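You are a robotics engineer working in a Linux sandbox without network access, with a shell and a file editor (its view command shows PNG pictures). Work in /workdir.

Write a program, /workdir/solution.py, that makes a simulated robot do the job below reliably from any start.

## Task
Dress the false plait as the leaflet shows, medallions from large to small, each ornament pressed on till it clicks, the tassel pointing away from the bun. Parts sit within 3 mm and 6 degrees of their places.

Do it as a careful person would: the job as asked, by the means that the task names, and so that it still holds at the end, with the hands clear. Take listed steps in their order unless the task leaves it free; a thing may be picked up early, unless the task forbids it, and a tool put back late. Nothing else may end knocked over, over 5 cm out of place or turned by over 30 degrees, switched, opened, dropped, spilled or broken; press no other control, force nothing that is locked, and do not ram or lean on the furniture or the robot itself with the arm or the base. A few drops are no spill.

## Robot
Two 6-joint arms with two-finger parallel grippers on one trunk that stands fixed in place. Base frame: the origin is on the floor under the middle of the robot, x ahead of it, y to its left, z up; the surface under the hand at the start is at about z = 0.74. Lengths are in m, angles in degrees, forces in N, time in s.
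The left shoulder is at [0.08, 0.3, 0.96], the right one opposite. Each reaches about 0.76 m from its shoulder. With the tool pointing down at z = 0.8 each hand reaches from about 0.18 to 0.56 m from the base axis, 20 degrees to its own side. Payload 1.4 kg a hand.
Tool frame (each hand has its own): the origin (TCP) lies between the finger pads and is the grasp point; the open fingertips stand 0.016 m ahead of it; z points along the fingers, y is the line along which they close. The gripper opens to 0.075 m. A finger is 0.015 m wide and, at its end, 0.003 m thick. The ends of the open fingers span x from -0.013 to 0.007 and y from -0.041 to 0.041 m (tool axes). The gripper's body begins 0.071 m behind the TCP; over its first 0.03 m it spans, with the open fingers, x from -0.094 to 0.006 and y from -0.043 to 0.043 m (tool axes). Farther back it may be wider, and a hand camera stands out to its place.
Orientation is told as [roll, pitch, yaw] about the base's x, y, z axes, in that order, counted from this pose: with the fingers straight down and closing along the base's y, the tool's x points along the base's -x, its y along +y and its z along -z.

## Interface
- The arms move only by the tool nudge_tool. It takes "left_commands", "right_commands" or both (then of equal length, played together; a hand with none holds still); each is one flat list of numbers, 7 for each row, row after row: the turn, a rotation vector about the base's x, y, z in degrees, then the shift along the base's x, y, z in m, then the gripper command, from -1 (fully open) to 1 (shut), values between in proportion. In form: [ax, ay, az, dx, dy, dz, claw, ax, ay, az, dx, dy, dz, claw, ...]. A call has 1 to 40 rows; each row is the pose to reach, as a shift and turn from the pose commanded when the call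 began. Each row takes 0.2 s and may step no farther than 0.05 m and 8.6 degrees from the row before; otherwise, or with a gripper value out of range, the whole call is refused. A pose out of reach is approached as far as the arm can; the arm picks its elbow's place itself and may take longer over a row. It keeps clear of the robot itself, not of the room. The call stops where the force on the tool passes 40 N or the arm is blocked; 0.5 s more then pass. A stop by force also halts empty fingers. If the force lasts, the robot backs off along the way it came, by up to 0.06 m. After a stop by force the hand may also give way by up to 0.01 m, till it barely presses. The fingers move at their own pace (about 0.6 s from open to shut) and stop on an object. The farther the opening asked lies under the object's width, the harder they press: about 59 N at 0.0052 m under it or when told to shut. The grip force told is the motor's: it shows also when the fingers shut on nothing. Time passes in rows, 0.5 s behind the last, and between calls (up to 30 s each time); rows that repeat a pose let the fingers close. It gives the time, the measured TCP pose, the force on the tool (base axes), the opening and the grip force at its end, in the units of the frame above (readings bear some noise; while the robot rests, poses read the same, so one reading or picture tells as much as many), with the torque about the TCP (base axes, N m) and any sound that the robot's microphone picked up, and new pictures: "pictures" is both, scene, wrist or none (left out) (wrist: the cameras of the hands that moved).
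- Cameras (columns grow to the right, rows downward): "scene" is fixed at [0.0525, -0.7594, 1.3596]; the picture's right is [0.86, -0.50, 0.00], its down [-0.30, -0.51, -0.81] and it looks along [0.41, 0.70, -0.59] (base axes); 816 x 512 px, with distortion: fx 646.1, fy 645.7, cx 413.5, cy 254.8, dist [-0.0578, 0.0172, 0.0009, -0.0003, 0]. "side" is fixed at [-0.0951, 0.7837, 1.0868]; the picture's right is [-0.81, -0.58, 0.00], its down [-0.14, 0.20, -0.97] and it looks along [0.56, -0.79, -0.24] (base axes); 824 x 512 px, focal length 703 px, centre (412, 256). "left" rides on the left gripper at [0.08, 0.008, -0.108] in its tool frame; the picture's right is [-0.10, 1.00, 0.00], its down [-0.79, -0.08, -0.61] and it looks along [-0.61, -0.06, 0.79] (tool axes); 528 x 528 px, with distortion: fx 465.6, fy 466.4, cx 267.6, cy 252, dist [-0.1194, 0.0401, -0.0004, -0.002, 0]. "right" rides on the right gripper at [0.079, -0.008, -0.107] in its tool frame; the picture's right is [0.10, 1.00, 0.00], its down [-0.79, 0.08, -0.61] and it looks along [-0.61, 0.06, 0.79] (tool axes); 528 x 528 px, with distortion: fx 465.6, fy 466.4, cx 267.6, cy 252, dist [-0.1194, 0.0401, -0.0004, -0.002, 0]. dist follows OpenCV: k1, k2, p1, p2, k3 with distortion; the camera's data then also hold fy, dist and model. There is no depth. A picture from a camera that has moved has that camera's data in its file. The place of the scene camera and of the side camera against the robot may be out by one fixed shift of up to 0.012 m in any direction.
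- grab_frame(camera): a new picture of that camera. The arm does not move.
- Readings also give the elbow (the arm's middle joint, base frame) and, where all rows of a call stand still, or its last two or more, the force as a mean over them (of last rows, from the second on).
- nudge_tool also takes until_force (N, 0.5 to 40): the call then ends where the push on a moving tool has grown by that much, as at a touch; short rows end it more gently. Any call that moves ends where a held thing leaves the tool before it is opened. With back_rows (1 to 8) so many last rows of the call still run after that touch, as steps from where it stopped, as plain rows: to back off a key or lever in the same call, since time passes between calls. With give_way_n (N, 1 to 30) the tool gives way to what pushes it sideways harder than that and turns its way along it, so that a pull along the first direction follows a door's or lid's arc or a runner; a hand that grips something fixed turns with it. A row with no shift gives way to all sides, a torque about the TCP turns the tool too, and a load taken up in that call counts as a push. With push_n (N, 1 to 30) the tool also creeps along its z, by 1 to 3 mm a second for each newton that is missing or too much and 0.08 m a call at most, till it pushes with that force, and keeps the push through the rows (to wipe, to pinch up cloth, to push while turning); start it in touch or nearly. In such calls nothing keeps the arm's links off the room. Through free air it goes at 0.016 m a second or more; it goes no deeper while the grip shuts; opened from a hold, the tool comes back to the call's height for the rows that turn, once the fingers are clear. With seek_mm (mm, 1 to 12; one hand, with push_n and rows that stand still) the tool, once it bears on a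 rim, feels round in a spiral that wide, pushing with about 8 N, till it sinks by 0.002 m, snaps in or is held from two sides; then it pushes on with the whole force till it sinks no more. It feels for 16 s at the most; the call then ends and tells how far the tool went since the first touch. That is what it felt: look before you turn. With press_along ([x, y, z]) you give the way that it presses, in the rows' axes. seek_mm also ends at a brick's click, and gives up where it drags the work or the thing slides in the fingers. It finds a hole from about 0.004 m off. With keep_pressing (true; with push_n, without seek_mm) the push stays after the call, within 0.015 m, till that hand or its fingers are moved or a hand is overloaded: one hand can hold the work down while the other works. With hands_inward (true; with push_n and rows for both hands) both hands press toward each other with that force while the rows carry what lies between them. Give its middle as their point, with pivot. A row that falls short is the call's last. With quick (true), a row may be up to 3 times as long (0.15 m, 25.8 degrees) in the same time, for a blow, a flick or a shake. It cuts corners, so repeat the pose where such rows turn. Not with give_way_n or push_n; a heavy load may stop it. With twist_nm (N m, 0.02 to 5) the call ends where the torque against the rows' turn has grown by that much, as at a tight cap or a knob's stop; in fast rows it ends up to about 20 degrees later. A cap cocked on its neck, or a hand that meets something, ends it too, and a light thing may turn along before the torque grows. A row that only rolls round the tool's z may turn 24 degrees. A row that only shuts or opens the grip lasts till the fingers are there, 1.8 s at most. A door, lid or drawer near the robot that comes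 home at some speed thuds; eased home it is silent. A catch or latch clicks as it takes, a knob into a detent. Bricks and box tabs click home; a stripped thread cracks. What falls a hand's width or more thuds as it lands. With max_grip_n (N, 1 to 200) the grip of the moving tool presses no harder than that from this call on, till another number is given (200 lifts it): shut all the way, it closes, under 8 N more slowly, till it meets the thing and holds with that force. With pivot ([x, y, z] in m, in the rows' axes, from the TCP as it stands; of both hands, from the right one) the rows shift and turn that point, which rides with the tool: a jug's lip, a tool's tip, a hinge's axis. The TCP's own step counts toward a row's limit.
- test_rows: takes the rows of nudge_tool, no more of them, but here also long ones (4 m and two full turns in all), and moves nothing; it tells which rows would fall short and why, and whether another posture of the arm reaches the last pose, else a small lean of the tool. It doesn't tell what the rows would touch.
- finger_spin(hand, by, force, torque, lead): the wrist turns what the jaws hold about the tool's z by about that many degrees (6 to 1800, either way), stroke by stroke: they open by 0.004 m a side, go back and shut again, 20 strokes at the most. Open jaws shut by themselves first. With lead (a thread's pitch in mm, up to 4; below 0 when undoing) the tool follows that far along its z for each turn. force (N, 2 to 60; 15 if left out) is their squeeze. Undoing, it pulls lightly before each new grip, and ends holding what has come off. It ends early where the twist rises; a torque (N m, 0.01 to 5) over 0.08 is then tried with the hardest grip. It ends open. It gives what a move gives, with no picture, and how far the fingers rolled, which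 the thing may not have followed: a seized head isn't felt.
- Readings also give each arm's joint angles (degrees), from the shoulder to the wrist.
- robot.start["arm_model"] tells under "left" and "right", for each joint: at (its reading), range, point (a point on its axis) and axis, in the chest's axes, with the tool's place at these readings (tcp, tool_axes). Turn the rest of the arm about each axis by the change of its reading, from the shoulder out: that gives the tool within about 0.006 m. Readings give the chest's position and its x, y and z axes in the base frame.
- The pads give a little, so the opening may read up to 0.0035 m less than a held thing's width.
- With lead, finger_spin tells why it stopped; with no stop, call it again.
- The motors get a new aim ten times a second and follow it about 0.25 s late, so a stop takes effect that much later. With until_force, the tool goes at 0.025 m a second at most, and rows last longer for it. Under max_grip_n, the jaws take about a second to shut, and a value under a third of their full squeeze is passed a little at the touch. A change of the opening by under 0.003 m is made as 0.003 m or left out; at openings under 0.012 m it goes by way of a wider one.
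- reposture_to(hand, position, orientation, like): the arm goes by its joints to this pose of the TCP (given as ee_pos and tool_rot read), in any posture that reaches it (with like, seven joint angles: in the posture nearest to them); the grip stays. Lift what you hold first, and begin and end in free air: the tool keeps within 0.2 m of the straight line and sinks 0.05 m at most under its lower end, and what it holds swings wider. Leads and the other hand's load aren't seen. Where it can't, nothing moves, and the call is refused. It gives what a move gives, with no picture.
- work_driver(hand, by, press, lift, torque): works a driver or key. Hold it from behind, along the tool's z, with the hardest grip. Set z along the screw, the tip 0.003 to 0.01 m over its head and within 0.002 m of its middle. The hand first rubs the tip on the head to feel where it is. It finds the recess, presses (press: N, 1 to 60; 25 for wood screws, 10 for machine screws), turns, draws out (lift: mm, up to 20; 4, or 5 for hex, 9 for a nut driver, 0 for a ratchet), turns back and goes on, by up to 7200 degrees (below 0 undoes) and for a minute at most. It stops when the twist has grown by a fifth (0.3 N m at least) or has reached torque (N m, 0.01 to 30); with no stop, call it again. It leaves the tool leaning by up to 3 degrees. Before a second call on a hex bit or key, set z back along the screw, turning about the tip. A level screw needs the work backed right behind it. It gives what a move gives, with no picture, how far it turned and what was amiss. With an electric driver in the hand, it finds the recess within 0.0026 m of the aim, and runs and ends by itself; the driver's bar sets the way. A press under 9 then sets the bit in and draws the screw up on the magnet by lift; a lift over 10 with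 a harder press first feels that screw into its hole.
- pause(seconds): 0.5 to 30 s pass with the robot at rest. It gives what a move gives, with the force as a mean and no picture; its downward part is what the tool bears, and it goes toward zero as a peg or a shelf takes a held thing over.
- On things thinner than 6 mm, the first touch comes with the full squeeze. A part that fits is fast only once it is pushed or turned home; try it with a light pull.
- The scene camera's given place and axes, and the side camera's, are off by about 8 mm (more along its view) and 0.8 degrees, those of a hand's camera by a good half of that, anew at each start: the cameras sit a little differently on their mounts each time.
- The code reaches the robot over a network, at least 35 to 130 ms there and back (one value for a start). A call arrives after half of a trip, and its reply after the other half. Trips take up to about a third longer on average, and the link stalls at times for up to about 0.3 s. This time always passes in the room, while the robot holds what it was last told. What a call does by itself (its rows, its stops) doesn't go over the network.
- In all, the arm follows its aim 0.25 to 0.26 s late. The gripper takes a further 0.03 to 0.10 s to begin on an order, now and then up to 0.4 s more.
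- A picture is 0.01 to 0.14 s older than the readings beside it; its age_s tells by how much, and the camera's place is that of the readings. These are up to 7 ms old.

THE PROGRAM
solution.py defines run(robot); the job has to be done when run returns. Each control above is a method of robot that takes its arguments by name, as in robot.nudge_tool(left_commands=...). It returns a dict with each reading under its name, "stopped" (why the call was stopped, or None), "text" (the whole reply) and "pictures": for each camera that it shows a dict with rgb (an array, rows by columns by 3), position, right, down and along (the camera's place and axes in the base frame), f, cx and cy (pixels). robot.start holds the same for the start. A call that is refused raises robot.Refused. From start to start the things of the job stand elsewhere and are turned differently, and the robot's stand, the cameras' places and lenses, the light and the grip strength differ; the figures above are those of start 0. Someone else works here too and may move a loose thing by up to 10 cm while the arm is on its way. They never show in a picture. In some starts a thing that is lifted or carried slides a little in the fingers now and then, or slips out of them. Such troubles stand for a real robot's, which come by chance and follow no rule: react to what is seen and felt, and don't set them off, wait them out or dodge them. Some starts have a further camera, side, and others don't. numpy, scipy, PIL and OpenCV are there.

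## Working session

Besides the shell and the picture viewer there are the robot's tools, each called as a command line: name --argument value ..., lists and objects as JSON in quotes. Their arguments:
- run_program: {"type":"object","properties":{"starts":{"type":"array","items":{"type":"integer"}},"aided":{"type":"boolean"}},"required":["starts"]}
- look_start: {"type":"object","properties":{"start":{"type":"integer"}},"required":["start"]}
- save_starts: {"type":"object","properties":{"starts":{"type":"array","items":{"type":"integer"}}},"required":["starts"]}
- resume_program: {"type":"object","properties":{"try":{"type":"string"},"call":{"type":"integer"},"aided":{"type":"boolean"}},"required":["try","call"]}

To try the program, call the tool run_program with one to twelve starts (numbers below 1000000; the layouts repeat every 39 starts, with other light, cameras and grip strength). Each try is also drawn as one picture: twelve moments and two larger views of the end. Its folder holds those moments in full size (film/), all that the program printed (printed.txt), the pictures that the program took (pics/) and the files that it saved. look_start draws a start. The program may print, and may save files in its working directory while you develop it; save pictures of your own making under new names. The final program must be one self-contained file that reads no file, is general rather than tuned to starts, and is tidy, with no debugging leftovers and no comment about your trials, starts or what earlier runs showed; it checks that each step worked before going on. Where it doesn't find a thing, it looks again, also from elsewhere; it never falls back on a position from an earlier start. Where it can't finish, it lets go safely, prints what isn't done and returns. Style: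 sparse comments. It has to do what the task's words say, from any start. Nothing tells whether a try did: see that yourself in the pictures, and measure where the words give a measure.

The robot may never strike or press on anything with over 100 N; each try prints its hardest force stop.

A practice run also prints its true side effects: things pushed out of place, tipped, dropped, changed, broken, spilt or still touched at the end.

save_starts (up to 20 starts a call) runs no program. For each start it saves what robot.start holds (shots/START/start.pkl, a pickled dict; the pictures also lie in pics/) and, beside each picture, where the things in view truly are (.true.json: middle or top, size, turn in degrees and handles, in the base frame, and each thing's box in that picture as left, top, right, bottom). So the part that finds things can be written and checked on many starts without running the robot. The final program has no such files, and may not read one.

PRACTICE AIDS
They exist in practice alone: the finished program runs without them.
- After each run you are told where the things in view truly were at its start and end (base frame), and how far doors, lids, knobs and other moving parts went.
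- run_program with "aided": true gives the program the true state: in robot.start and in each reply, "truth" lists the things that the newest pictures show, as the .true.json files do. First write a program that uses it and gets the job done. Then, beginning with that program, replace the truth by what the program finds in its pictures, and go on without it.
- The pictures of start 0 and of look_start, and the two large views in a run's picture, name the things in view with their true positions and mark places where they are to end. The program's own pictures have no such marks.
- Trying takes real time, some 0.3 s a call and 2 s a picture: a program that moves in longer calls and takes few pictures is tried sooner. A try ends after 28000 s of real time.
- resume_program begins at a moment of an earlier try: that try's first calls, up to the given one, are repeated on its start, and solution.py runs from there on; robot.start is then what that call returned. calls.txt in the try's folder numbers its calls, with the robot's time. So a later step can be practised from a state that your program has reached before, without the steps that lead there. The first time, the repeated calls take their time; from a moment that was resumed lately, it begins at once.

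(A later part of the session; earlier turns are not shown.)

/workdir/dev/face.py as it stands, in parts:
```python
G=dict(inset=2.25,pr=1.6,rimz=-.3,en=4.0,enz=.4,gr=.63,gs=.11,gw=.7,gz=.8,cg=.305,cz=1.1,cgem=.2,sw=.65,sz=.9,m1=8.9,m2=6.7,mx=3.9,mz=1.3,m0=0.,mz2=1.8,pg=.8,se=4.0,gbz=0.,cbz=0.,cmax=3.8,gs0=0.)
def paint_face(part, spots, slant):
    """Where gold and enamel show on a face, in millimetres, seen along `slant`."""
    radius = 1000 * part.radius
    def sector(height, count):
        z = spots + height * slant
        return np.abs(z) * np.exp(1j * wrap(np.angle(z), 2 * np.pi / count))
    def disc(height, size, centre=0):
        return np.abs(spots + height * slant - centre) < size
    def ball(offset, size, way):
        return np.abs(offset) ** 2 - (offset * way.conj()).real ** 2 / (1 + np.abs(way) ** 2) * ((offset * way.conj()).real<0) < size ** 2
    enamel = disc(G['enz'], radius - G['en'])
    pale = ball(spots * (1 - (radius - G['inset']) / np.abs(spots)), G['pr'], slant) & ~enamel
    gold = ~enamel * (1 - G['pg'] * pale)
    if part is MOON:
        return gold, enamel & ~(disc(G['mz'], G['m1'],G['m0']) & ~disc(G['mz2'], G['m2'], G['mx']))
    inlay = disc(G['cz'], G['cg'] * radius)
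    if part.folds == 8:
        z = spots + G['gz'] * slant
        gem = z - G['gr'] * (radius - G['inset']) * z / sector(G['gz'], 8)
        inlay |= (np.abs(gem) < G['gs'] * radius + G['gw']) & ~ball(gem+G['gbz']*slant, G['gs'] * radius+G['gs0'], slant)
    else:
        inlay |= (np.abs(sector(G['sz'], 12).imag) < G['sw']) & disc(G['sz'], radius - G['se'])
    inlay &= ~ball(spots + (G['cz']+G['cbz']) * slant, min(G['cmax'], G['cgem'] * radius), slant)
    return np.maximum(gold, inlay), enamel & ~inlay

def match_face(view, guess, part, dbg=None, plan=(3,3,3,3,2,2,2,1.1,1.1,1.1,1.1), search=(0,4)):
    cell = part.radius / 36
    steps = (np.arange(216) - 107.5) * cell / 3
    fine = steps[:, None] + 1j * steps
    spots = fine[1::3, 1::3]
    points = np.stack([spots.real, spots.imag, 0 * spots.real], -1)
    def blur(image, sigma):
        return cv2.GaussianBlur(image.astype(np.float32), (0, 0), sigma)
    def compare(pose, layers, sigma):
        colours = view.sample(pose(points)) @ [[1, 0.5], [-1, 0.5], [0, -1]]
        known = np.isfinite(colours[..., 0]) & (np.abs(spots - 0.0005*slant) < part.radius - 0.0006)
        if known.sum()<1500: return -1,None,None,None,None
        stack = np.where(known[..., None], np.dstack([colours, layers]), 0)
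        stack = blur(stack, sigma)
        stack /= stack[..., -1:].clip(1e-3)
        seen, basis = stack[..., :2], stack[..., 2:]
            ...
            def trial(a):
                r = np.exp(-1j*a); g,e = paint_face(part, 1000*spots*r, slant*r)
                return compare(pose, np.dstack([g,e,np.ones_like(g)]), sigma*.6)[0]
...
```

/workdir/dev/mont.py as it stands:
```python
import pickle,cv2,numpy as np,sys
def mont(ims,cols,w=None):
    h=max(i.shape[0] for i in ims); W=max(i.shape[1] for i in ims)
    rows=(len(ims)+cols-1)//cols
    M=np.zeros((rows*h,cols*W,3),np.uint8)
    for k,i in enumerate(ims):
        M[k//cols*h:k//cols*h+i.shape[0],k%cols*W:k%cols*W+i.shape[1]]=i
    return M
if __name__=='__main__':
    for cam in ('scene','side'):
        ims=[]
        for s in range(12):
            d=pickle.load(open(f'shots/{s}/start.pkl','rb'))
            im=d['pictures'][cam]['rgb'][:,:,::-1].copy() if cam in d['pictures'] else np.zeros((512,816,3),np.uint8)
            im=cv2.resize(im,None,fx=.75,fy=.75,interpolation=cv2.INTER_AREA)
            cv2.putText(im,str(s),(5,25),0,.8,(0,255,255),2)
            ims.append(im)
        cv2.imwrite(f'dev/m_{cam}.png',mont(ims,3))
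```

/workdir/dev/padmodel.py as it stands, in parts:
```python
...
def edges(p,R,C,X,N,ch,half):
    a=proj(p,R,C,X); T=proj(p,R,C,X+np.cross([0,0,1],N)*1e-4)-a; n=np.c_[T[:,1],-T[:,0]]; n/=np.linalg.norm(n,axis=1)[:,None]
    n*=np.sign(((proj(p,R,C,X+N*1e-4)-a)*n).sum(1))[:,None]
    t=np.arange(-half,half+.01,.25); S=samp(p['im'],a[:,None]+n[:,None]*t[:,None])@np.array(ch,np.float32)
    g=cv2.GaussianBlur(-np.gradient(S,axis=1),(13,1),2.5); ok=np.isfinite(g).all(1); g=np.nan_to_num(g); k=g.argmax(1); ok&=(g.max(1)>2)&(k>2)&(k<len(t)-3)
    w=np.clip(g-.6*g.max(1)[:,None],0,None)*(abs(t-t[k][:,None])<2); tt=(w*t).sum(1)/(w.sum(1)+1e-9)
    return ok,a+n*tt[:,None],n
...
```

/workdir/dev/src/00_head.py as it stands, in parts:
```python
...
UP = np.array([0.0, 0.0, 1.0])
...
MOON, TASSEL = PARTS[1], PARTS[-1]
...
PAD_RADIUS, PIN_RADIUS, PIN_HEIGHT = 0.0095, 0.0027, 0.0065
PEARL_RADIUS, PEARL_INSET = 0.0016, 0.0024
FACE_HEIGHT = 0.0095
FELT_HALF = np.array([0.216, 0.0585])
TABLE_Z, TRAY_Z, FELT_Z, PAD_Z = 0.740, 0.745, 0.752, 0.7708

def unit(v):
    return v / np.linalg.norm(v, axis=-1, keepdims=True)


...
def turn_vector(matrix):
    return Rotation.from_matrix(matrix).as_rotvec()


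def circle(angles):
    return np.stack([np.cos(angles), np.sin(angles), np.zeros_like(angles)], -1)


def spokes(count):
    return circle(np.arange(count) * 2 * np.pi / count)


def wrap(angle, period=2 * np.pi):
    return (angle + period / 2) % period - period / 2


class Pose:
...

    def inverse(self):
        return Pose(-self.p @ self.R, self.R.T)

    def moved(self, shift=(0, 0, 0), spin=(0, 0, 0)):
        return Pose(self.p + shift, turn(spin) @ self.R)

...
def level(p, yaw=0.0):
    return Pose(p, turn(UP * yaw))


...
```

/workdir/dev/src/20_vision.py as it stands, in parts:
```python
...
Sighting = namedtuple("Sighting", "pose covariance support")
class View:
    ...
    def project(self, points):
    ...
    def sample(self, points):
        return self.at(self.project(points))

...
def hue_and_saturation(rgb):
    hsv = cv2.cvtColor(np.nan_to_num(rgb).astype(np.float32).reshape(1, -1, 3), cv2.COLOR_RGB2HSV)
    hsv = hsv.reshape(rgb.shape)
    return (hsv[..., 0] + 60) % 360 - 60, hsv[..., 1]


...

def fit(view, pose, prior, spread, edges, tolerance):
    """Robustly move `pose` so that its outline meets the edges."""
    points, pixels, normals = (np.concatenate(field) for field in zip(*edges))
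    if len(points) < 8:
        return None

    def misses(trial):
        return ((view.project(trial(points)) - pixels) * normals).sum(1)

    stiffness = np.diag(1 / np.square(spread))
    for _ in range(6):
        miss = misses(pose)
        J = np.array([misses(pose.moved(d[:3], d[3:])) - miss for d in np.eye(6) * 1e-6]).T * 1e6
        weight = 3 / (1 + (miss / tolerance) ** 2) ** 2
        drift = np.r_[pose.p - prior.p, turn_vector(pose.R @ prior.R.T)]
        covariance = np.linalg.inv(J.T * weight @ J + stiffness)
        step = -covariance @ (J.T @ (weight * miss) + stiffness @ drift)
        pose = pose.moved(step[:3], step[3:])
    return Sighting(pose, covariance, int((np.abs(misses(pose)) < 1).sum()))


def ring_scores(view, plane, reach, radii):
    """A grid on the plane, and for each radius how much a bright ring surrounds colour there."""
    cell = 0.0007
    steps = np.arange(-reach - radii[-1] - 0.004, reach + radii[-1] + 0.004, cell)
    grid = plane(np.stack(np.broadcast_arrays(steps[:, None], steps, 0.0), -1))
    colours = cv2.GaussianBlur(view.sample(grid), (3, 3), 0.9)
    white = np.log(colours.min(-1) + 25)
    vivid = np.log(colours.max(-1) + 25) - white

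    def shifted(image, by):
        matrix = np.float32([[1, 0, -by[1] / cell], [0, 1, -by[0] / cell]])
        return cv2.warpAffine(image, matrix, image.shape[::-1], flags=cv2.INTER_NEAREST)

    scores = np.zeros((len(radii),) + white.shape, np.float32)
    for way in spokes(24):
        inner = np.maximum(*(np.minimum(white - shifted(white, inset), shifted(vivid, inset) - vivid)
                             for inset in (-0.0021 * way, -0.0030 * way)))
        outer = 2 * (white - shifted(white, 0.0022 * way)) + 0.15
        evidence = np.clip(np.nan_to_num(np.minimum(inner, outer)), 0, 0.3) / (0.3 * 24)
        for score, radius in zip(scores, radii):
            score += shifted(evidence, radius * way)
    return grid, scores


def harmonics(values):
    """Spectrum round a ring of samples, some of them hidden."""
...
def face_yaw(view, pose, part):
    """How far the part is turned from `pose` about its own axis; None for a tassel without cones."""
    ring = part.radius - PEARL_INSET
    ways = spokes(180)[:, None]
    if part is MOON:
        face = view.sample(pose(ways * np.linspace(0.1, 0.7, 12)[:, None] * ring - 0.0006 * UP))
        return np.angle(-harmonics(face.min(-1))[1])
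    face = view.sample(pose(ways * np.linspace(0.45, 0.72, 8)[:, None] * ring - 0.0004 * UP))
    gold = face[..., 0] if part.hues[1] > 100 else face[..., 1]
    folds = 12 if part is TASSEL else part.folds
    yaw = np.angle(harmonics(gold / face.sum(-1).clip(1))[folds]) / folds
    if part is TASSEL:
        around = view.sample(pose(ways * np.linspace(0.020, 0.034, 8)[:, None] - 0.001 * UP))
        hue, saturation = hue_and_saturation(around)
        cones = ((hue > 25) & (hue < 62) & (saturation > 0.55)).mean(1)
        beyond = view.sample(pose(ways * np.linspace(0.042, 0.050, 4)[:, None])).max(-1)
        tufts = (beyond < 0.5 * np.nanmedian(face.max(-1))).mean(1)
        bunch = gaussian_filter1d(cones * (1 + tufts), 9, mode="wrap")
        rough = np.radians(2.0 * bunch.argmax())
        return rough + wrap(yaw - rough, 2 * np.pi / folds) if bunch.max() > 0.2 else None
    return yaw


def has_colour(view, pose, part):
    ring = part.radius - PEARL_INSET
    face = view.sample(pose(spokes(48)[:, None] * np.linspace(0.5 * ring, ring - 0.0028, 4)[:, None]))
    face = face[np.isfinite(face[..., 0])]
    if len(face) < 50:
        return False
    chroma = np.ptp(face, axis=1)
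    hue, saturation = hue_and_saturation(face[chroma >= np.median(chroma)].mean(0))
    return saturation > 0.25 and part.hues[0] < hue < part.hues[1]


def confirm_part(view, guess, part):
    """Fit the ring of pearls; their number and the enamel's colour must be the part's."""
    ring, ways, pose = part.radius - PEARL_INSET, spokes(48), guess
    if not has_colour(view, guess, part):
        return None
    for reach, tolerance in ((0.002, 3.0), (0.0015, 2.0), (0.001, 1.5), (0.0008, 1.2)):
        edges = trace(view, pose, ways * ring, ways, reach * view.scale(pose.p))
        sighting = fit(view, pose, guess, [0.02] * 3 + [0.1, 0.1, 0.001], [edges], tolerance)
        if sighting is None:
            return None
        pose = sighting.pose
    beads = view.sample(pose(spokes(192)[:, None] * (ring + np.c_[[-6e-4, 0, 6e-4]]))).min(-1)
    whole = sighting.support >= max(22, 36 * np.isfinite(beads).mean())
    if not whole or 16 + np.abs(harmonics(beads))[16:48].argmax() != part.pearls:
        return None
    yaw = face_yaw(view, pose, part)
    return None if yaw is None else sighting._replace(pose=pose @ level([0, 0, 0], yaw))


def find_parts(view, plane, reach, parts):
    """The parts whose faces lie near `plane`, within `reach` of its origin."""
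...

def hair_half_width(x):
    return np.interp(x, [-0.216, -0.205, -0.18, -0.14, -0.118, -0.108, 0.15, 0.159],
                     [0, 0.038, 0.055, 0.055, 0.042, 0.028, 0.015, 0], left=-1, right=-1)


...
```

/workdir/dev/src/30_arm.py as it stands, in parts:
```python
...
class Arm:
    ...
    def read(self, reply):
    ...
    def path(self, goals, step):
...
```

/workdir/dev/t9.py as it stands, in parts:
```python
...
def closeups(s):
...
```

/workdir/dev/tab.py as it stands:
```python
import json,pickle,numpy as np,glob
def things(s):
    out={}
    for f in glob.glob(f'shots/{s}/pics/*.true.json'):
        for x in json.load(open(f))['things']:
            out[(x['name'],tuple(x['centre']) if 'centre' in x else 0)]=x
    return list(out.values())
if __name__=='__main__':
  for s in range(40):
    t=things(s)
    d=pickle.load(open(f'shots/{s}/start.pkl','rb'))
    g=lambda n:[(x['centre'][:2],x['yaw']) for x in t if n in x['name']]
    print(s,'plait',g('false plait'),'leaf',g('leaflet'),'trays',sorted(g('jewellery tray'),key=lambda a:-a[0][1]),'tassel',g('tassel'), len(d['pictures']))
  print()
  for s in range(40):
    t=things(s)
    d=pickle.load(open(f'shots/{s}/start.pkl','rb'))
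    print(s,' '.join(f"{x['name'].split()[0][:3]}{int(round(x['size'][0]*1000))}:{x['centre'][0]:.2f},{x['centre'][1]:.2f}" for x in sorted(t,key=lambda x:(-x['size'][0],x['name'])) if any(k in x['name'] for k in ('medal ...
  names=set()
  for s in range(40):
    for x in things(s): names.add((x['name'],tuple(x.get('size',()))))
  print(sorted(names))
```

```bash
cd /workdir && cp -r dev/src dev/src_v1 && python3 - <<'E'
p='dev/src/20_vision.py'
s=open(p).read()
face='''def paint_face(part, spots, slant):
    """Where gold and enamel show at spots of a face (complex, in mm) that is seen along `slant`."""
    radius, ring = 1000 * part.radius, 1000 * (part.radius - PEARL_INSET)

    def raised(height):
        return spots + height * slant

    def dome(offset, size):
        behind = np.minimum((offset * slant.conj()).real, 0)
        return np.abs(offset) ** 2 - behind ** 2 / (1 + np.abs(slant) ** 2) < size ** 2

    def nearest_spoke(count):
        angle = np.angle(raised(0.55))
        return np.exp(1j * (angle - wrap(angle, 2 * np.pi / count)))

    enamel = np.abs(raised(0.25)) < radius - 3.86
    gold = ~enamel * (1 - 0.8 * dome(spots * (1 - ring / np.abs(spots)), 1.5))
    if part is MOON:
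        return gold, enamel & ((np.abs(raised(1.2)) > 9.2) | (np.abs(raised(1.36) - 3.9) < 6.7))
    inlay = np.abs(raised(0.77)) < 0.319 * radius
    if part.folds == 8:
        gem = raised(0.55) - 0.631 * ring * nearest_spoke(8)
        inlay |= (np.abs(gem) < 0.11 * radius + 0.57) & ~dome(gem, 0.11 * radius - 0.19)
    else:
        inlay |= (np.abs((raised(0.55) / nearest_spoke(12)).imag) < 0.77) & enamel
    inlay &= ~dome(raised(0.63), min(3.5, 0.191 * radius))
    return np.maximum(gold, inlay), enamel & ~inlay


class Face:
    """A part's face as it should look near `pose`, to be compared with the picture's chroma."""

    def __init__(self, view, pose, part, blur):
        self.view, self.blur, self.cell = view, blur, part.radius / 36
        steps = (np.arange(216) - 107.5) * self.cell / 3
        spots = steps[:, None] + 1j * steps
        eye = pose.inverse()(view.camera.p)
        slant = (complex(*eye[:2]) - spots) / max(eye[2], 0.01)
        gold, enamel = (cv2.GaussianBlur(layer.astype(np.float32), (0, 0), 2)[1::3, 1::3]
                        for layer in paint_face(part, 1000 * spots, slant))
        self.spots, self.slant = spots[1::3, 1::3], slant[1::3, 1::3]
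        self.points = np.dstack([self.spots.real, self.spots.imag, np.zeros_like(gold)])
        shading = enamel[..., None] * self.points[..., :2] / part.radius
        self.layers = np.dstack([gold, enamel, shading, np.ones_like(gold)])
        self.inside = np.abs(self.spots - 0.0005 * self.slant) < part.radius - 0.0006

    def compare(self, pose):
        """The share of the picture that the face explains, both images, and where they count."""
        chroma = self.view.sample(pose(self.points)) @ [[1, 0.5], [-1, 0.5], [0, -1]]
        known = np.isfinite(chroma[..., 0]) & self.inside
        if known.sum() < 0.45 * self.inside.sum():
            return 0, None, None, None
        stack = np.where(known[..., None], np.dstack([chroma, self.layers]), 0)
        stack = cv2.GaussianBlur(stack.astype(np.float32), (0, 0), self.blur)
        seen, basis = np.split(stack / stack[..., -1:].clip(1e-3), [2], -1)
        drawn = basis @ np.linalg.lstsq(basis[known], seen[known], rcond=None)[0]
        return 1 - (seen - drawn)[known].var(0).sum() / (seen[known].var(0).sum() + 1e-9), seen, drawn, known

    def improve(self, pose, prior):
        score, seen, drawn, known = self.compare(pose)
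        if seen is None:
            return None
        slant, spots = self.slant[known], self.spots[known]
        flows = np.stack(np.broadcast_arrays(1, 1j, -slant, -slant * spots.imag, slant * spots.real, 1j * spots), -1)
        dx, dy = (slope[known, :, None] for slope in np.gradient((seen + drawn) / 2, self.cell, axis=(0, 1)))
        J = (dx * flows.real[:, None] + dy * flows.imag[:, None]).reshape(-1, 6) @ np.kron(np.eye(2), pose.R.T)
        miss = (seen - drawn)[known].ravel()
        weight = 1 / (30 * (miss.var() + miss ** 2 / 4) + 1e-3)
        return Sighting(*adjust(pose, prior, [0.02] * 3 + [0.2, 0.2, 1], J, miss, weight), score)


def match_face(view, guess, part, doubt=0.0):
    """The exact pose of a face that lies within `doubt` of the guess, or None."""
    face = Face(view, guess, part, 3)
    steps = np.linspace(-doubt, doubt, 2 * round(doubt / 0.002) + 1)
    pose = max((guess.moved(view.camera.R @ [x, y, 0]) for x in steps / 2 for y in steps),
               key=lambda trial: face.compare(trial)[0])
    for blur in (3, 2, 1.1):
        face = Face(view, pose, part, blur)
        for _ in range(4):
            sighting = face.improve(pose, guess)
            if sighting is None:
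                return None
            pose = sighting.pose
    return sighting if sighting.support > 0.55 else None


def hair_half_width'''
s=s.replace('def hair_half_width',face,1)
old=s[s.index('def fit(view'):s.index('def ring_scores')]
new='''def adjust(pose, prior, spread, J, miss, weight):
    """One least-squares step; gives the new pose and its covariance."""
    stiffness = np.diag(1 / np.square(spread))
    covariance = np.linalg.inv(J.T * weight @ J + stiffness)
    step = -covariance @ (J.T @ (weight * miss) + stiffness @ (pose - prior))
    return pose.moved(step[:3], step[3:]), covariance


def fit(view, pose, prior, spread, edges, tolerance):
    """Robustly move `pose` so that its outline meets the edges."""
    points, pixels, normals = (np.concatenate(field) for field in zip(*edges))
    if len(points) < 8:
        return None

    def misses(trial):
        return ((view.project(trial(points)) - pixels) * normals).sum(1)

    for _ in range(6):
        miss = misses(pose)
        J = np.array([misses(pose.moved(d[:3], d[3:])) - miss for d in np.eye(6) * 1e-6]).T * 1e6
        pose, covariance = adjust(pose, prior, spread, J, miss, 3 / (1 + (miss / tolerance) ** 2) ** 2)
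    return Sighting(pose, covariance, int((np.abs(misses(pose)) < 1).sum()))


'''
s=s.replace(old,new)
old=s[s.index("    if part is TASSEL:\n        around"):s.index('def has_colour')]
new='''    if part is not TASSEL:
        return yaw
    yaws = yaw + np.arange(12) * np.pi / 6
    strands = circle(yaws[:, None, None] + STRANDS[:, None] + [-0.04, 0, 0.04]).reshape(12, -1, 1, 3)
    hue, saturation = hue_and_saturation(view.sample(pose(strands * np.c_[0.02:0.034:0.003] - 0.001 * UP)))
    tufts = view.sample(pose(strands * np.c_[0.043:0.05:0.003])).max(-1)
    cones = ((hue > 25) & (hue < 62) & (saturation > 0.55)).mean((1, 2))
    score = cones - (tufts > 0.55 * np.nanmedian(face.max(-1))).mean((1, 2))
    return yaws[score.argmax()] if score.max() > 0.2 else None


'''
s=s.replace(old,new)
s=s.replace("return None if yaw is None else sighting._replace(pose=pose @ level([0, 0, 0], yaw))","return None if yaw is None else match_face(view, pose @ level([0, 0, 0], yaw), part)")
open(p,'w').write(s)
p='dev/src/00_head.py'
s=open(p).read()
s=s.replace("PEARL_RADIUS, PEARL_INSET = 0.0016, 0.0024","PEARL_RADIUS, PEARL_INSET = 0.0016, 0.00225\nSTRANDS = np.radians([-22, 0, 22])")
s=s.replace("0.740, 0.745, 0.752, 0.7708","0.740, 0.745, 0.754, 0.7728")
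s=s.replace('''    def inverse(self):''','''    def __sub__(self, other):
        return np.r_[self.p - other.p, turn_vector(self.R @ other.R.T)]

    def inverse(self):''')
open(p,'w').write(s)
E
cat > dev/t12.py <<'E'
import sys;sys.path.insert(0,'dev')
from t9 import *
t0=time.time()
R={}
for s in (0,5,7,14):
    for k,c in enumerate(closeups(s)):
        part=c['part']; g=c['at']
        if c['held']:
            r=match_face(c['view'],g@level([0,0,0],wrap(c['true'].yaw-g.yaw)),part,.008)
        else: r=find_parts(c['view'],level(g.p),.06,[part]).get(part)
        R.setdefault((part.name[:6],c['held']),[]).append('  --  ' if r is None else '%.2f/%4.1f'%(r.support,np.degrees(wrap(r.pose.yaw-c['true'].yaw,2*np.pi/part.folds))))
for k,v in R.items(): print(k,*v)
print(time.time()-t0)
E
python3 dev/t12.py; python3 dev/t3.py
```

```text
('first ', False) 0.96/ 3.8 0.96/ 3.8   --   0.96/-1.1 0.96/-0.6 0.96/ 0.4 0.96/-0.2   --   0.95/-0.3 0.97/ 1.0 0.97/ 1.1 0.97/ 0.9
('first ', True) 0.69/ 6.2 0.71/ 5.4 0.92/ 0.4 0.91/ 0.6 0.65/-3.0 0.65/ 1.0 0.93/ 1.4 0.93/ 1.4
('second', False) 0.96/ 2.8 0.95/ 1.9 0.95/ 1.4 0.95/ 0.6 0.95/ 0.7 0.94/ 0.6 0.97/-0.2   --   0.95/-0.5 0.96/ 1.2 0.96/ 0.8 0.96/ 1.1
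('second', True) 0.60/ 3.6 0.69/ 8.3 0.82/-0.0 0.81/ 0.3 0.81/-0.2 0.61/-3.5 0.86/ 1.6 0.85/ 1.6
('fourth', False) 0.93/ 1.3 0.93/ 1.6 0.93/ 1.5 0.95/ 0.2 0.93/ 0.3 0.95/ 0.3 0.95/-1.0 0.93/-0.3 0.94/ 0.3 0.96/ 0.6 0.95/ 0.5 0.95/ 0.7
('fourth', True) 0.75/ 1.5 0.72/ 1.3 0.82/ 0.6 0.78/-0.2 0.85/ 0.4 0.74/ 0.5 0.90/ 1.3 0.87/ 1.5
('fifth ', False) 0.91/ 1.1 0.89/ 1.0 0.90/ 0.8 0.90/-0.2 0.89/-0.0 0.90/-0.2 0.88/ 0.4 0.78/ 0.6 0.86/ 1.7 0.91/ 0.6 0.91/ 0.2 0.91/ 0.4
('fifth ', True) 0.83/ 1.1 0.84/ 1.0 0.84/ 0.4 0.83/ 0.8 0.77/ 1.1   --   0.86/ 0.4 0.83/ 0.6
('sun', False) 0.97/ 0.9 0.96/ 0.6 0.96/ 0.8 0.97/ 0.0 0.96/-0.0 0.96/ 0.1 0.96/ 0.6 0.93/ 9.1 0.95/ 2.3 0.96/ 0.2 0.96/ 0.1 0.96/ 0.6
('sun', True) 0.90/ 0.9 0.89/ 0.8 0.87/ 0.3 0.86/ 0.4 0.91/ 1.4 0.87/ 2.1 0.91/ 1.5 0.88/ 1.8
('head j', False) 0.97/-0.6 0.95/-0.7 0.97/-0.4 0.97/ 1.5 0.95/ 1.4 0.96/ 1.2 0.96/-0.4 0.94/-0.3   --   0.97/ 1.2 0.95/ 0.9 0.97/ 1.6
('head j', True) 0.88/-0.6 0.78/-0.7 0.89/ 0.4 0.82/ 0.4 0.78/-1.5 0.75/-1.3 0.89/ 0.6 0.89/ 0.5
('moon', False) 0.97/-4.9 0.97/-4.3 0.98/-4.8 0.96/-3.7 0.97/-3.0 0.97/-3.2 0.95/-5.7 0.94/-4.3 0.94/-6.7 0.98/-1.7 0.97/-2.2 0.98/-3.7
('moon', True) 0.95/-1.0 0.95/-0.9 0.96/-0.1 0.96/-0.3 0.93/-3.9 0.87/-2.0 0.96/-1.1 0.96/-1.9
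('third ', False) 0.94/-0.5 0.92/-0.6 0.95/-0.8 0.92/ 0.3 0.93/ 0.3 0.93/-0.2 0.94/-2.3   --     --   0.95/ 0.8 0.92/ 0.8 0.94/ 1.0
('third ', True) 0.84/-0.8 0.57/-4.3 0.87/ 0.1 0.85/ 0.4 0.59/-21.8 0.60/ 7.9 0.87/ 0.6 0.86/ 0.5
('tassel', False) 0.95/-0.7 0.95/-0.7 0.93/-0.8 0.95/ 0.3 0.95/ 0.4 0.95/ 0.4 0.93/-2.3 0.92/-1.7 0.90/-1.7 0.95/ 0.7 0.95/ 0.5 0.94/ 0.6
('tassel', True) 0.92/-0.6 0.93/-0.9 0.93/-0.0 0.95/-0.1 0.89/-1.1 0.89/-1.1 0.89/ 0.2 0.92/-0.7
23.692381143569946
BAD 0 right moon [  2.7   -1.71 -40.1   -4.79   2.71   0.93]
BAD 5 left fifth medallion [ 34.15   4.59 -39.39  -1.91   5.1    0.65]
BAD 11 right moon [ 23.29 -19.8  -14.47 -14.54   0.13   0.91]
BAD 21 right moon [ 14.7    1.84 -28.31 -12.66   3.61   0.92]
BAD 26 right moon [  9.08  -1.12 -25.64 -13.23   6.49   0.9 ]
BAD 28 right moon [ 10.81  -4.05 -20.99 -12.99   1.72   0.93]
BAD 29 right moon [ 20.19  -0.55 -22.86 -14.86   2.81   0.89]
BAD 30 left sun [ 28.14  23.62 -16.67 -10.63   3.54   0.84]
BAD 34 left second medallion [ 35.69 -17.51 -46.8  -10.43   1.28   0.78]
120.08863997459412
head jewel 37 miss [(6, 'right')]
    [  5.36  -4.93 -10.25   0.1    2.32   0.94] [ 8.74 10.61 10.21  2.19  0.84  0.02] [-4.12 -2.49 -1.46  0.1   1.36  2.82  5.13]
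moon 29 miss [(6, 'right'), (17, 'right'), (35, 'right')]
    [ 10.81  -0.55 -18.31  -5.95   2.71   0.93] [9.98 8.92 8.42 4.05 1.56 0.02] [-14.86 -13.04  -9.83  -5.95  -4.79  -1.77  -0.18]
sun 19 miss []
    [ 2.65  2.34 -7.05  0.2   2.47  0.94] [11.23  8.85  7.48  4.18  1.08  0.03] [-10.63  -5.4   -0.88   0.2    3.07   3.92   8.84]
first medallion 11 miss [(5, 'left'), (18, 'left'), (30, 'left'), (35, 'left'), (36, 'left')]
    [  9.47   1.45 -14.49  -0.46   2.84   0.92] [ 9.27  7.06 11.22  0.69  1.    0.06] [-1.94 -0.99 -0.91 -0.46  0.06  0.27  0.66]
second medallion 18 miss [(10, 'right')]
    [ 3.09  1.18 -9.04  0.43  2.23  0.92] [12.01 10.26 13.13  3.5   1.13  0.04] [-10.43  -2.53  -1.08   0.43   2.76   3.79   5.  ]
third medallion 25 miss [(4, 'right'), (6, 'right'), (8, 'right'), (16, 'right'), (17, 'right'), (21, 'right'), (26, 'right'), (29, 'right'), (37, 'right')]
    [ 10.81  -1.98 -11.23   0.22   2.18   0.82] [ 9.3  10.3   9.57  2.04  1.01  0.03] [-4.42 -2.29 -1.02  0.22  1.02  2.55  4.66]
fourth medallion 23 miss []
    [  5.55   0.93 -11.03  -0.35   2.91   0.92] [13.37 11.59 10.13  2.49  1.22  0.04] [-5.31 -2.55 -1.43 -0.35  1.69  3.79  4.86]
fifth medallion 15 miss [(30, 'left'), (34, 'left'), (37, 'left')]
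    [ 12.48   5.01 -18.95  -0.     3.65   0.73] [11.38  7.37 11.21  2.32  1.73  0.04] [-4.62 -1.75 -1.14 -0.    2.4   3.24  4.41]
tassel 38 miss []
    [  6.63  -3.05 -11.35   0.9    2.4    0.89] [9.25 9.21 8.73 2.09 1.06 0.03] [-3.9  -2.55 -0.64  0.9   1.91  2.86  5.11]
```

```bash
cd /workdir && cat > dev/t13.py <<'E'
import sys;sys.path.insert(0,'dev')
from t9 import *
ims=[]
def crop(c,p,n=70):
    x,y=c['view'].project(p).round().astype(int); im=np.pad(c['pic']['rgb'],((200,200),(200,200),(0,0)))[y+200-n:y+200+n,x+200-n:x+200+n,::-1]
    return cv2.resize(im,(260,260),interpolation=cv2.INTER_CUBIC)
C={s:closeups(s) for s in (0,5,7,14)}
for s,k in [(0,2),(0,3),(0,8),(7,1),(7,3),(7,6),(7,19),(7,21),(7,27),(7,36),(7,37),(7,38)]:
    c=C[s][k]; ims.append(crop(c,c['at'].p,100))
for s,k in [(0,30),(0,31),(0,33),(5,30),(7,32),(14,30)]:
    c=C[s][k]; g=c['at']
    sg=match_face(c['view'],g@level([0,0,0],wrap(c['true'].yaw-g.yaw)),MOON,.008) if c['held'] else find_parts(c['view'],level(g.p),.06,[MOON])[MOON]
    st=(np.arange(260)-130)*.00012
    g=np.stack(np.broadcast_arrays(st[None,:],-st[:,None],0.),-1)
    im=np.nan_to_num(c['view'].sample(sg.pose(g)))[:,:,::-1].astype(np.uint8).copy()
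    cv2.line(im,(0,130),(260,130),(0,0,0));cv2.line(im,(130,0),(130,260),(0,0,0)); ims.append(im); print(unit(sg.pose.inverse()(c['view'].camera.p)))
cv2.imwrite('dev/a.png',mont(ims,6))
E
python3 dev/t13.py
```

```text
[ 0.13 -0.49  0.86]
[-0.21 -0.6   0.77]
[ 0.07 -0.69  0.72]
[ 0.18 -0.47  0.87]
[ 0.21 -0.65  0.73]
[ 0.1  -0.36  0.93]
```

View /workdir/dev/a.png

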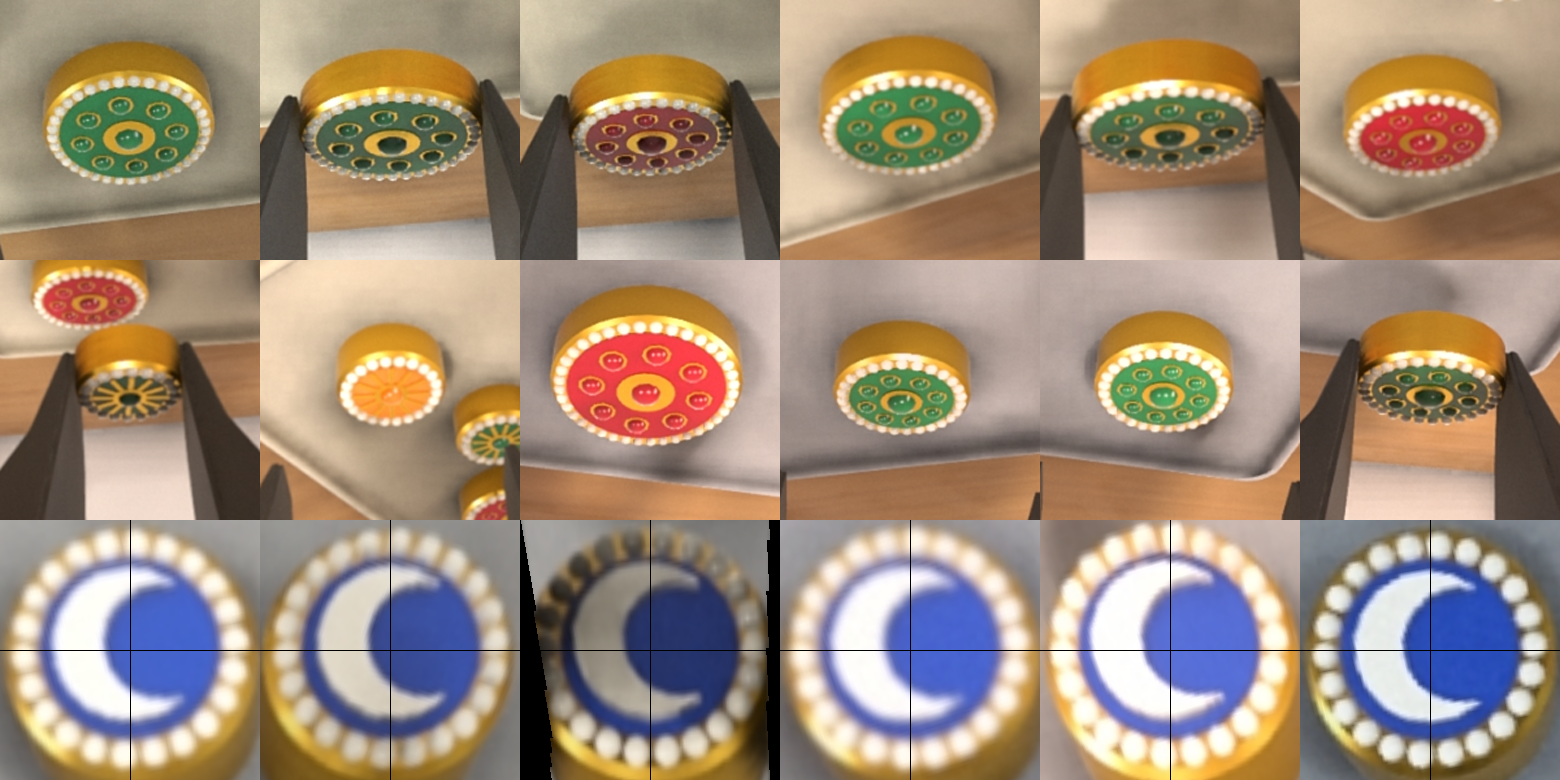

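```bash
cd /workdir && python3 - <<'E'
p='dev/src/20_vision.py'
s=open(p).read()
s=s.replace('"""Where gold and enamel show at spots of a face (complex, in mm) that is seen along `slant`."""','"""Where rim, enamel and inlay show at spots of a face (complex, in mm) seen along `slant`."""')
s=s.replace("    gold = ~enamel * (1 - 0.8","    rim = ~enamel * (1 - 0.8")
s=s.replace("""        return gold, enamel & ((np.abs(raised(1.2)) > 9.2) | (np.abs(raised(1.36) - 3.9) < 6.7))
""","""        crescent = (np.abs(raised(1.2)) < 9.2) & (np.abs(raised(MZ) - 3.9) > 6.7)
        return rim, enamel & ~crescent, crescent
""")
s=s.replace("return np.maximum(gold, inlay), enamel & ~inlay","return rim, enamel & ~inlay, inlay")
old=s[s.index("        gold, enamel = (cv2.G"):s.index("        self.inside =")]
new='''        layers = np.dstack(paint_face(part, 1000 * spots, slant)).astype(np.float32)
        layers = cv2.GaussianBlur(layers, (0, 0), 2)[1::3, 1::3]
        self.spots, self.slant = spots[1::3, 1::3], slant[1::3, 1::3]
        self.points = np.dstack([self.spots.real, self.spots.imag, np.zeros(self.spots.shape)])
        shading = [layers[..., :2] * self.points[..., [axis]] / part.radius for axis in (0, 1)]
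        self.layers = np.dstack([layers, *shading, np.ones(self.spots.shape)])
'''
s=s.replace(old,new)
s=s.replace('def paint_face','MZ=1.36\ndef paint_face')
open(p,'w').write(s)
E
cat > dev/t12.py <<'E'
import sys;sys.path.insert(0,'dev')
from t9 import *
import t3
t0=time.time()
R={}
def pearl(view,pose,part):
    b=view.sample(pose(spokes(192)[:, None] * (part.radius-PEARL_INSET + np.c_[[-6e-4, 0, 6e-4]])))
    return np.angle(harmonics(b.min(-1))[part.pearls])/part.pearls
for s in (0,5,7,14):
    for k,c in enumerate(closeups(s)):
        part=c['part']; g=c['at']
        if c['held']:
            r=match_face(c['view'],g@level([0,0,0],wrap(c['true'].yaw-g.yaw)),part,.008)
        elif k%5==0: r=find_parts(c['view'],level(g.p),.06,[part]).get(part)
        else: r=match_face(c['view'],level(g.p,c['true'].yaw),part,.008)
        R.setdefault((part.name[:6],c['held']),[]).append('  --  ' if r is None else '%.2f/%4.1f/%4.1f'%(r.support,np.degrees(wrap(r.pose.yaw-c['true'].yaw,2*np.pi/part.folds)),np.degrees(pearl(c['view'],r.pose,part))))
for k,v in R.items(): print(k,*v)
print(time.time()-t0)
E
python3 dev/t12.py
```

```text
('first ', False) 0.97/ 3.8/ 2.5 0.96/ 3.8/-0.2 0.96/ 2.6/-0.0 0.96/-1.2/ 2.6 0.96/-0.6/ 0.1 0.96/ 0.4/ 0.1 0.96/-0.3/ 2.5 0.96/-0.2/ 0.0 0.96/-0.3/ 0.0 0.97/ 1.0/ 2.5 0.97/ 1.1/-0.0 0.97/ 0.9/ 0.0
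('first ', True) 0.91/ 2.7/ 0.2 0.91/ 2.5/-0.3 0.92/ 0.4/ 0.3 0.91/ 0.6/ 0.0 0.74/ 5.5/-2.7 0.91/ 0.1/-0.1 0.93/ 1.4/-0.3 0.93/ 1.4/-0.4
('second', False) 0.97/ 2.8/ 2.9 0.95/ 1.9/-0.2 0.96/ 1.4/ 0.1 0.95/ 0.6/ 3.2 0.95/ 0.7/-0.2 0.94/ 0.6/ 0.0 0.97/-0.2/ 2.9 0.95/-0.5/ 0.1 0.96/-0.5/-0.0 0.97/ 1.2/ 2.7 0.96/ 0.8/ 0.0 0.96/ 1.1/-0.2
('second', True) 0.81/ 2.1/ 0.1 0.70/ 9.3/ 5.4 0.83/ 0.0/-0.3 0.82/ 0.3/-1.2 0.83/-0.1/-0.1 0.64/-4.9/ 4.7 0.86/ 1.6/-0.3 0.85/ 1.6/-0.2
('fourth', False) 0.94/ 1.3/ 4.0 0.62/17.8/ 7.1 0.93/ 1.5/ 0.2 0.96/ 0.2/ 3.9 0.94/ 0.3/-0.1 0.95/ 0.3/ 0.3 0.95/-1.0/ 4.2 0.94/-0.3/-0.1 0.94/ 0.3/-0.1 0.96/ 0.5/ 4.0 0.95/ 0.5/-0.1 0.96/ 0.7/ 0.0
('fourth', True) 0.76/ 1.6/-0.1 0.73/ 1.5/-1.9 0.83/ 0.6/-0.2 0.73/ 2.1/-2.1 0.87/ 0.5/ 0.3 0.75/ 0.7/ 0.2 0.91/ 1.2/-0.2 0.79/ 2.8/-7.4
('fifth ', False) 0.91/ 1.1/-0.0 0.89/ 1.0/-0.1 0.90/ 0.8/ 0.3 0.91/-0.2/ 0.1 0.90/-0.1/-0.2 0.90/-0.2/ 0.3 0.88/ 0.4/ 0.1 0.81/ 9.4/ 6.9 0.87/ 1.6/-0.0 0.92/ 0.6/ 0.0 0.92/ 0.2/-0.0 0.93/ 0.4/ 0.1
('fifth ', True) 0.84/ 1.1/-1.9 0.71/ 1.5/-8.5 0.84/ 0.5/-3.3 0.84/ 0.7/-6.5 0.62/-0.1/-8.1 0.64/-1.9/ 6.9 0.88/ 0.5/-0.8 0.80/ 1.2/-1.6
('sun', False) 0.97/ 0.9/ 8.1 0.96/ 0.7/ 0.1 0.96/ 0.8/-0.1 0.97/ 0.1/ 8.1 0.96/-0.0/ 0.1 0.96/ 0.1/ 0.2 0.96/ 1.0/-8.0 0.95/ 0.1/ 1.3 0.95/ 0.6/ 0.8 0.97/ 0.2/-8.1 0.97/ 0.0/-0.0 0.97/ 0.5/-0.2
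('sun', True) 0.91/ 1.0/ 0.4 0.89/ 0.9/ 0.9 0.87/ 0.3/-0.8 0.86/ 0.3/-1.5 0.93/ 1.4/-0.6 0.88/ 2.1/-0.4 0.92/ 1.4/-1.1 0.89/ 1.8/-1.5
('head j', False) 0.97/-0.6/-4.7 0.95/-0.7/-0.1 0.97/-0.4/ 0.2 0.97/ 1.5/ 4.7 0.95/ 1.4/-0.1 0.97/ 1.2/ 0.1 0.97/-0.5/-4.6 0.94/-0.3/-0.1 0.96/-0.6/ 0.4 0.97/ 1.2/ 4.7 0.96/ 0.9/ 0.0 0.97/ 1.6/ 0.1
('head j', True) 0.89/-0.6/ 0.7 0.78/-0.7/ 0.4 0.90/ 0.4/ 0.4 0.82/ 0.4/ 0.3 0.81/-1.4/ 2.2 0.77/-1.4/-3.2 0.89/ 0.7/ 0.2 0.90/ 0.6/ 0.3
('moon', False) 0.97/-5.0/ 4.8 0.97/-3.7/ 3.3 0.98/-5.3/ 5.3 0.96/-4.1/ 5.0 0.97/-2.9/ 3.7 0.97/-3.9/ 5.7 0.95/-4.6/ 4.0 0.95/-4.0/ 3.0 0.95/-5.9/ 4.0 0.98/-2.0/ 3.3 0.97/-2.4/ 3.7 0.98/-4.0/ 5.7
('moon', True) 0.96/-0.0/ 0.3 0.95/-0.4/-0.3 0.96/-0.1/ 1.7 0.96/-0.3/ 2.1 0.93/-1.2/-0.2 0.88/-3.2/-6.4 0.97/-0.6/ 1.4 0.97/-2.0/ 2.1
('third ', False) 0.95/-0.5/ 3.4 0.93/-0.5/-0.1 0.95/-0.8/ 0.2 0.93/ 0.3/ 3.3 0.93/ 0.3/-0.1 0.93/-0.2/ 0.0 0.94/-2.3/ 3.3 0.92/-2.5/-0.0 0.91/-2.5/ 0.2 0.95/ 0.7/ 3.3 0.92/ 0.8/ 0.0 0.94/ 1.0/ 0.1
('third ', True) 0.85/-0.8/-0.6 0.84/-1.0/-2.4 0.87/ 0.1/-0.3 0.85/ 0.4/-0.8 0.72/18.6/-5.6 0.76/18.8/-5.1 0.88/ 0.5/-0.4 0.87/ 0.4/-0.7
('tassel', False) 0.96/-0.6/ 0.0 0.95/-0.6/-0.1 0.94/-0.7/-0.1 0.96/ 0.4/ 0.2 0.96/ 0.4/-0.1 0.95/ 0.4/ 0.1 0.94/-2.2/ 0.1 0.93/-1.6/-0.0 0.91/-1.5/ 0.1 0.95/ 0.7/-0.1 0.96/ 0.5/-0.1 0.95/ 0.6/-0.0
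('tassel', True) 0.92/-0.5/ 0.4 0.93/-0.9/ 0.2 0.93/-0.0/-0.2 0.95/-0.1/ 0.2 0.90/-1.2/ 1.0 0.90/-1.2/ 1.0 0.91/ 0.2/ 0.3 0.93/-0.8/ 0.7
42.58470010757446
```

```bash
cd /workdir && cat > dev/t14.py <<'E'
import sys;sys.path.insert(0,'dev')
from t9 import *
def pearl(view,pose,part):
    b=view.sample(pose(spokes(192)[:, None] * (part.radius-PEARL_INSET + np.c_[[-6e-4, 0, 6e-4]])))
    return np.angle(harmonics(b.min(-1))[part.pearls])/part.pearls
C={s:closeups(s) for s in (0,5,7,14)}
ims=[]
for s,k in [(7,3),(0,9),(7,9),(14,14),(0,19),(5,19),(7,18),(7,19),(7,29),(7,34),(7,38),(7,39)]:
    c=C[s][k];part=c['part'];g=c['at'];g=g@level([0,0,0],wrap(c['true'].yaw-g.yaw));v=c['view']
    rs=[match_face(v,g.moved(v.camera.R@[0,y,z]),part) for y in np.arange(-.008,.0081,.002) for z in (0,.004)]
    rs=[r for r in rs if r]; r=max(rs,key=lambda r:r.support)
    print(s,k,part.name,np.array([x.support for x in rs]),(r.pose.p-g.p)@v.camera.R*1e3,np.degrees((r.pose-g)[3:]),np.degrees(pearl(v,r.pose,part)).round(1),unit(r.pose.inverse()(v.camera.p)))
    n=70;x,y=v.project(r.pose.p).round().astype(int); im=cv2.resize(c['pic']['rgb'][y-n:y+n,x-n:x+n,::-1],None,fx=2.5,fy=2.5,interpolation=cv2.INTER_CUBIC)
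    for p in v.project(r.pose(np.vstack([spokes(part.pearls)*(part.radius-PEARL_INSET),spokes(60)*part.radius-FACE_HEIGHT*UP]))): cv2.circle(im,tuple(((p-[x-n,y-n]+.5)*2.5).astype(int)),1,(255,0,255),-1)
    ims.append(im)
cv2.imwrite('dev/a.png',mont(ims,4))
E
python3 dev/t14.py
```

```text
7 3 first medallion [0.74 0.73 0.7  0.69 0.68 0.68 0.9  0.9  0.9  0.9  0.9  0.9 ] [-0.04  0.68  4.6 ] [ 0.14  0.18 -0.11] 0.1 [ 0.01 -0.91  0.42]
0 9 second medallion [0.69 0.7  0.71 0.71 0.69 0.66 0.74 0.74 0.8  0.8  0.79 0.79 0.79 0.79 0.58 0.58] [0.28 2.51 5.14] [-0.03 -1.39  1.47] -1.1 [-0.09 -0.87  0.48]
7 9 second medallion [0.64 0.62 0.6  0.61 0.59 0.6  0.75 0.75 0.75 0.75 0.6  0.57 0.57 0.56] [-0.04  0.36  5.69] [ 0.12 -0.51 -0.47] 2.3 [ 0.01 -0.9   0.44]
14 14 fourth medallion [0.88 0.88 0.88 0.88 0.71 0.74 0.72 0.71] [0.17 4.43 4.94] [ 1.02 -3.06  1.5 ] -0.2 [-0.12 -0.6   0.79]
0 19 fifth medallion [0.58 0.8  0.8  0.56 0.84 0.84 0.84 0.84] [-0.09  1.2   2.77] [0.25 0.29 1.11] -4.9 [-0.09 -0.83  0.55]
5 19 fifth medallion [0.66 0.67 0.63 0.66 0.72 0.67 0.81 0.82 0.84 0.84 0.82] [-0.03  2.18  4.24] [-0.15  0.58  0.72] -6.5 [-0.09 -0.81  0.58]
7 18 fifth medallion [0.57 0.59 0.57 0.58 0.78 0.78 0.78 0.78] [-0.01  1.18  5.15] [0.4  0.63 1.14] 0.5 [ 0.06 -0.86  0.5 ]
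7 19 fifth medallion [0.61 0.6  0.6  0.59 0.56 0.69 0.79 0.79 0.79 0.79] [-0.03  1.17  4.6 ] [0.19 0.87 1.04] 7.6 [ 0.06 -0.87  0.5 ]
7 29 head jewel [0.72 0.77 0.77 0.77 0.77 0.77 0.77 0.56 0.55 0.62 0.62] [0.14 1.28 8.49] [-0.19 -1.67 -1.46] -3.2 [ 0.17 -0.85  0.49]
7 34 moon [0.63 0.76 0.81 0.81 0.8  0.81 0.82 0.81 0.88 0.88 0.88 0.88 0.74 0.72 0.69 0.69 0.59 0.61] [ 0.73  0.61 10.43] [-0.97 -0.5   0.93] 6.2 [ 0.15 -0.76  0.63]
7 38 third medallion [0.68 0.7  0.69 0.71 0.56 0.56 0.6  0.79 0.79 0.79 0.79 0.55 0.62 0.61] [0.23 0.54 6.98] [ 0.58  0.77 -2.53] -2.8 [ 0.19 -0.87  0.44]
7 39 third medallion [0.74 0.75 0.63 0.72 0.8  0.82 0.83 0.83 0.83 0.83] [0.21 0.53 6.4 ] [ 0.99  1.   -1.92] -4.8 [ 0.19 -0.88  0.44]
```

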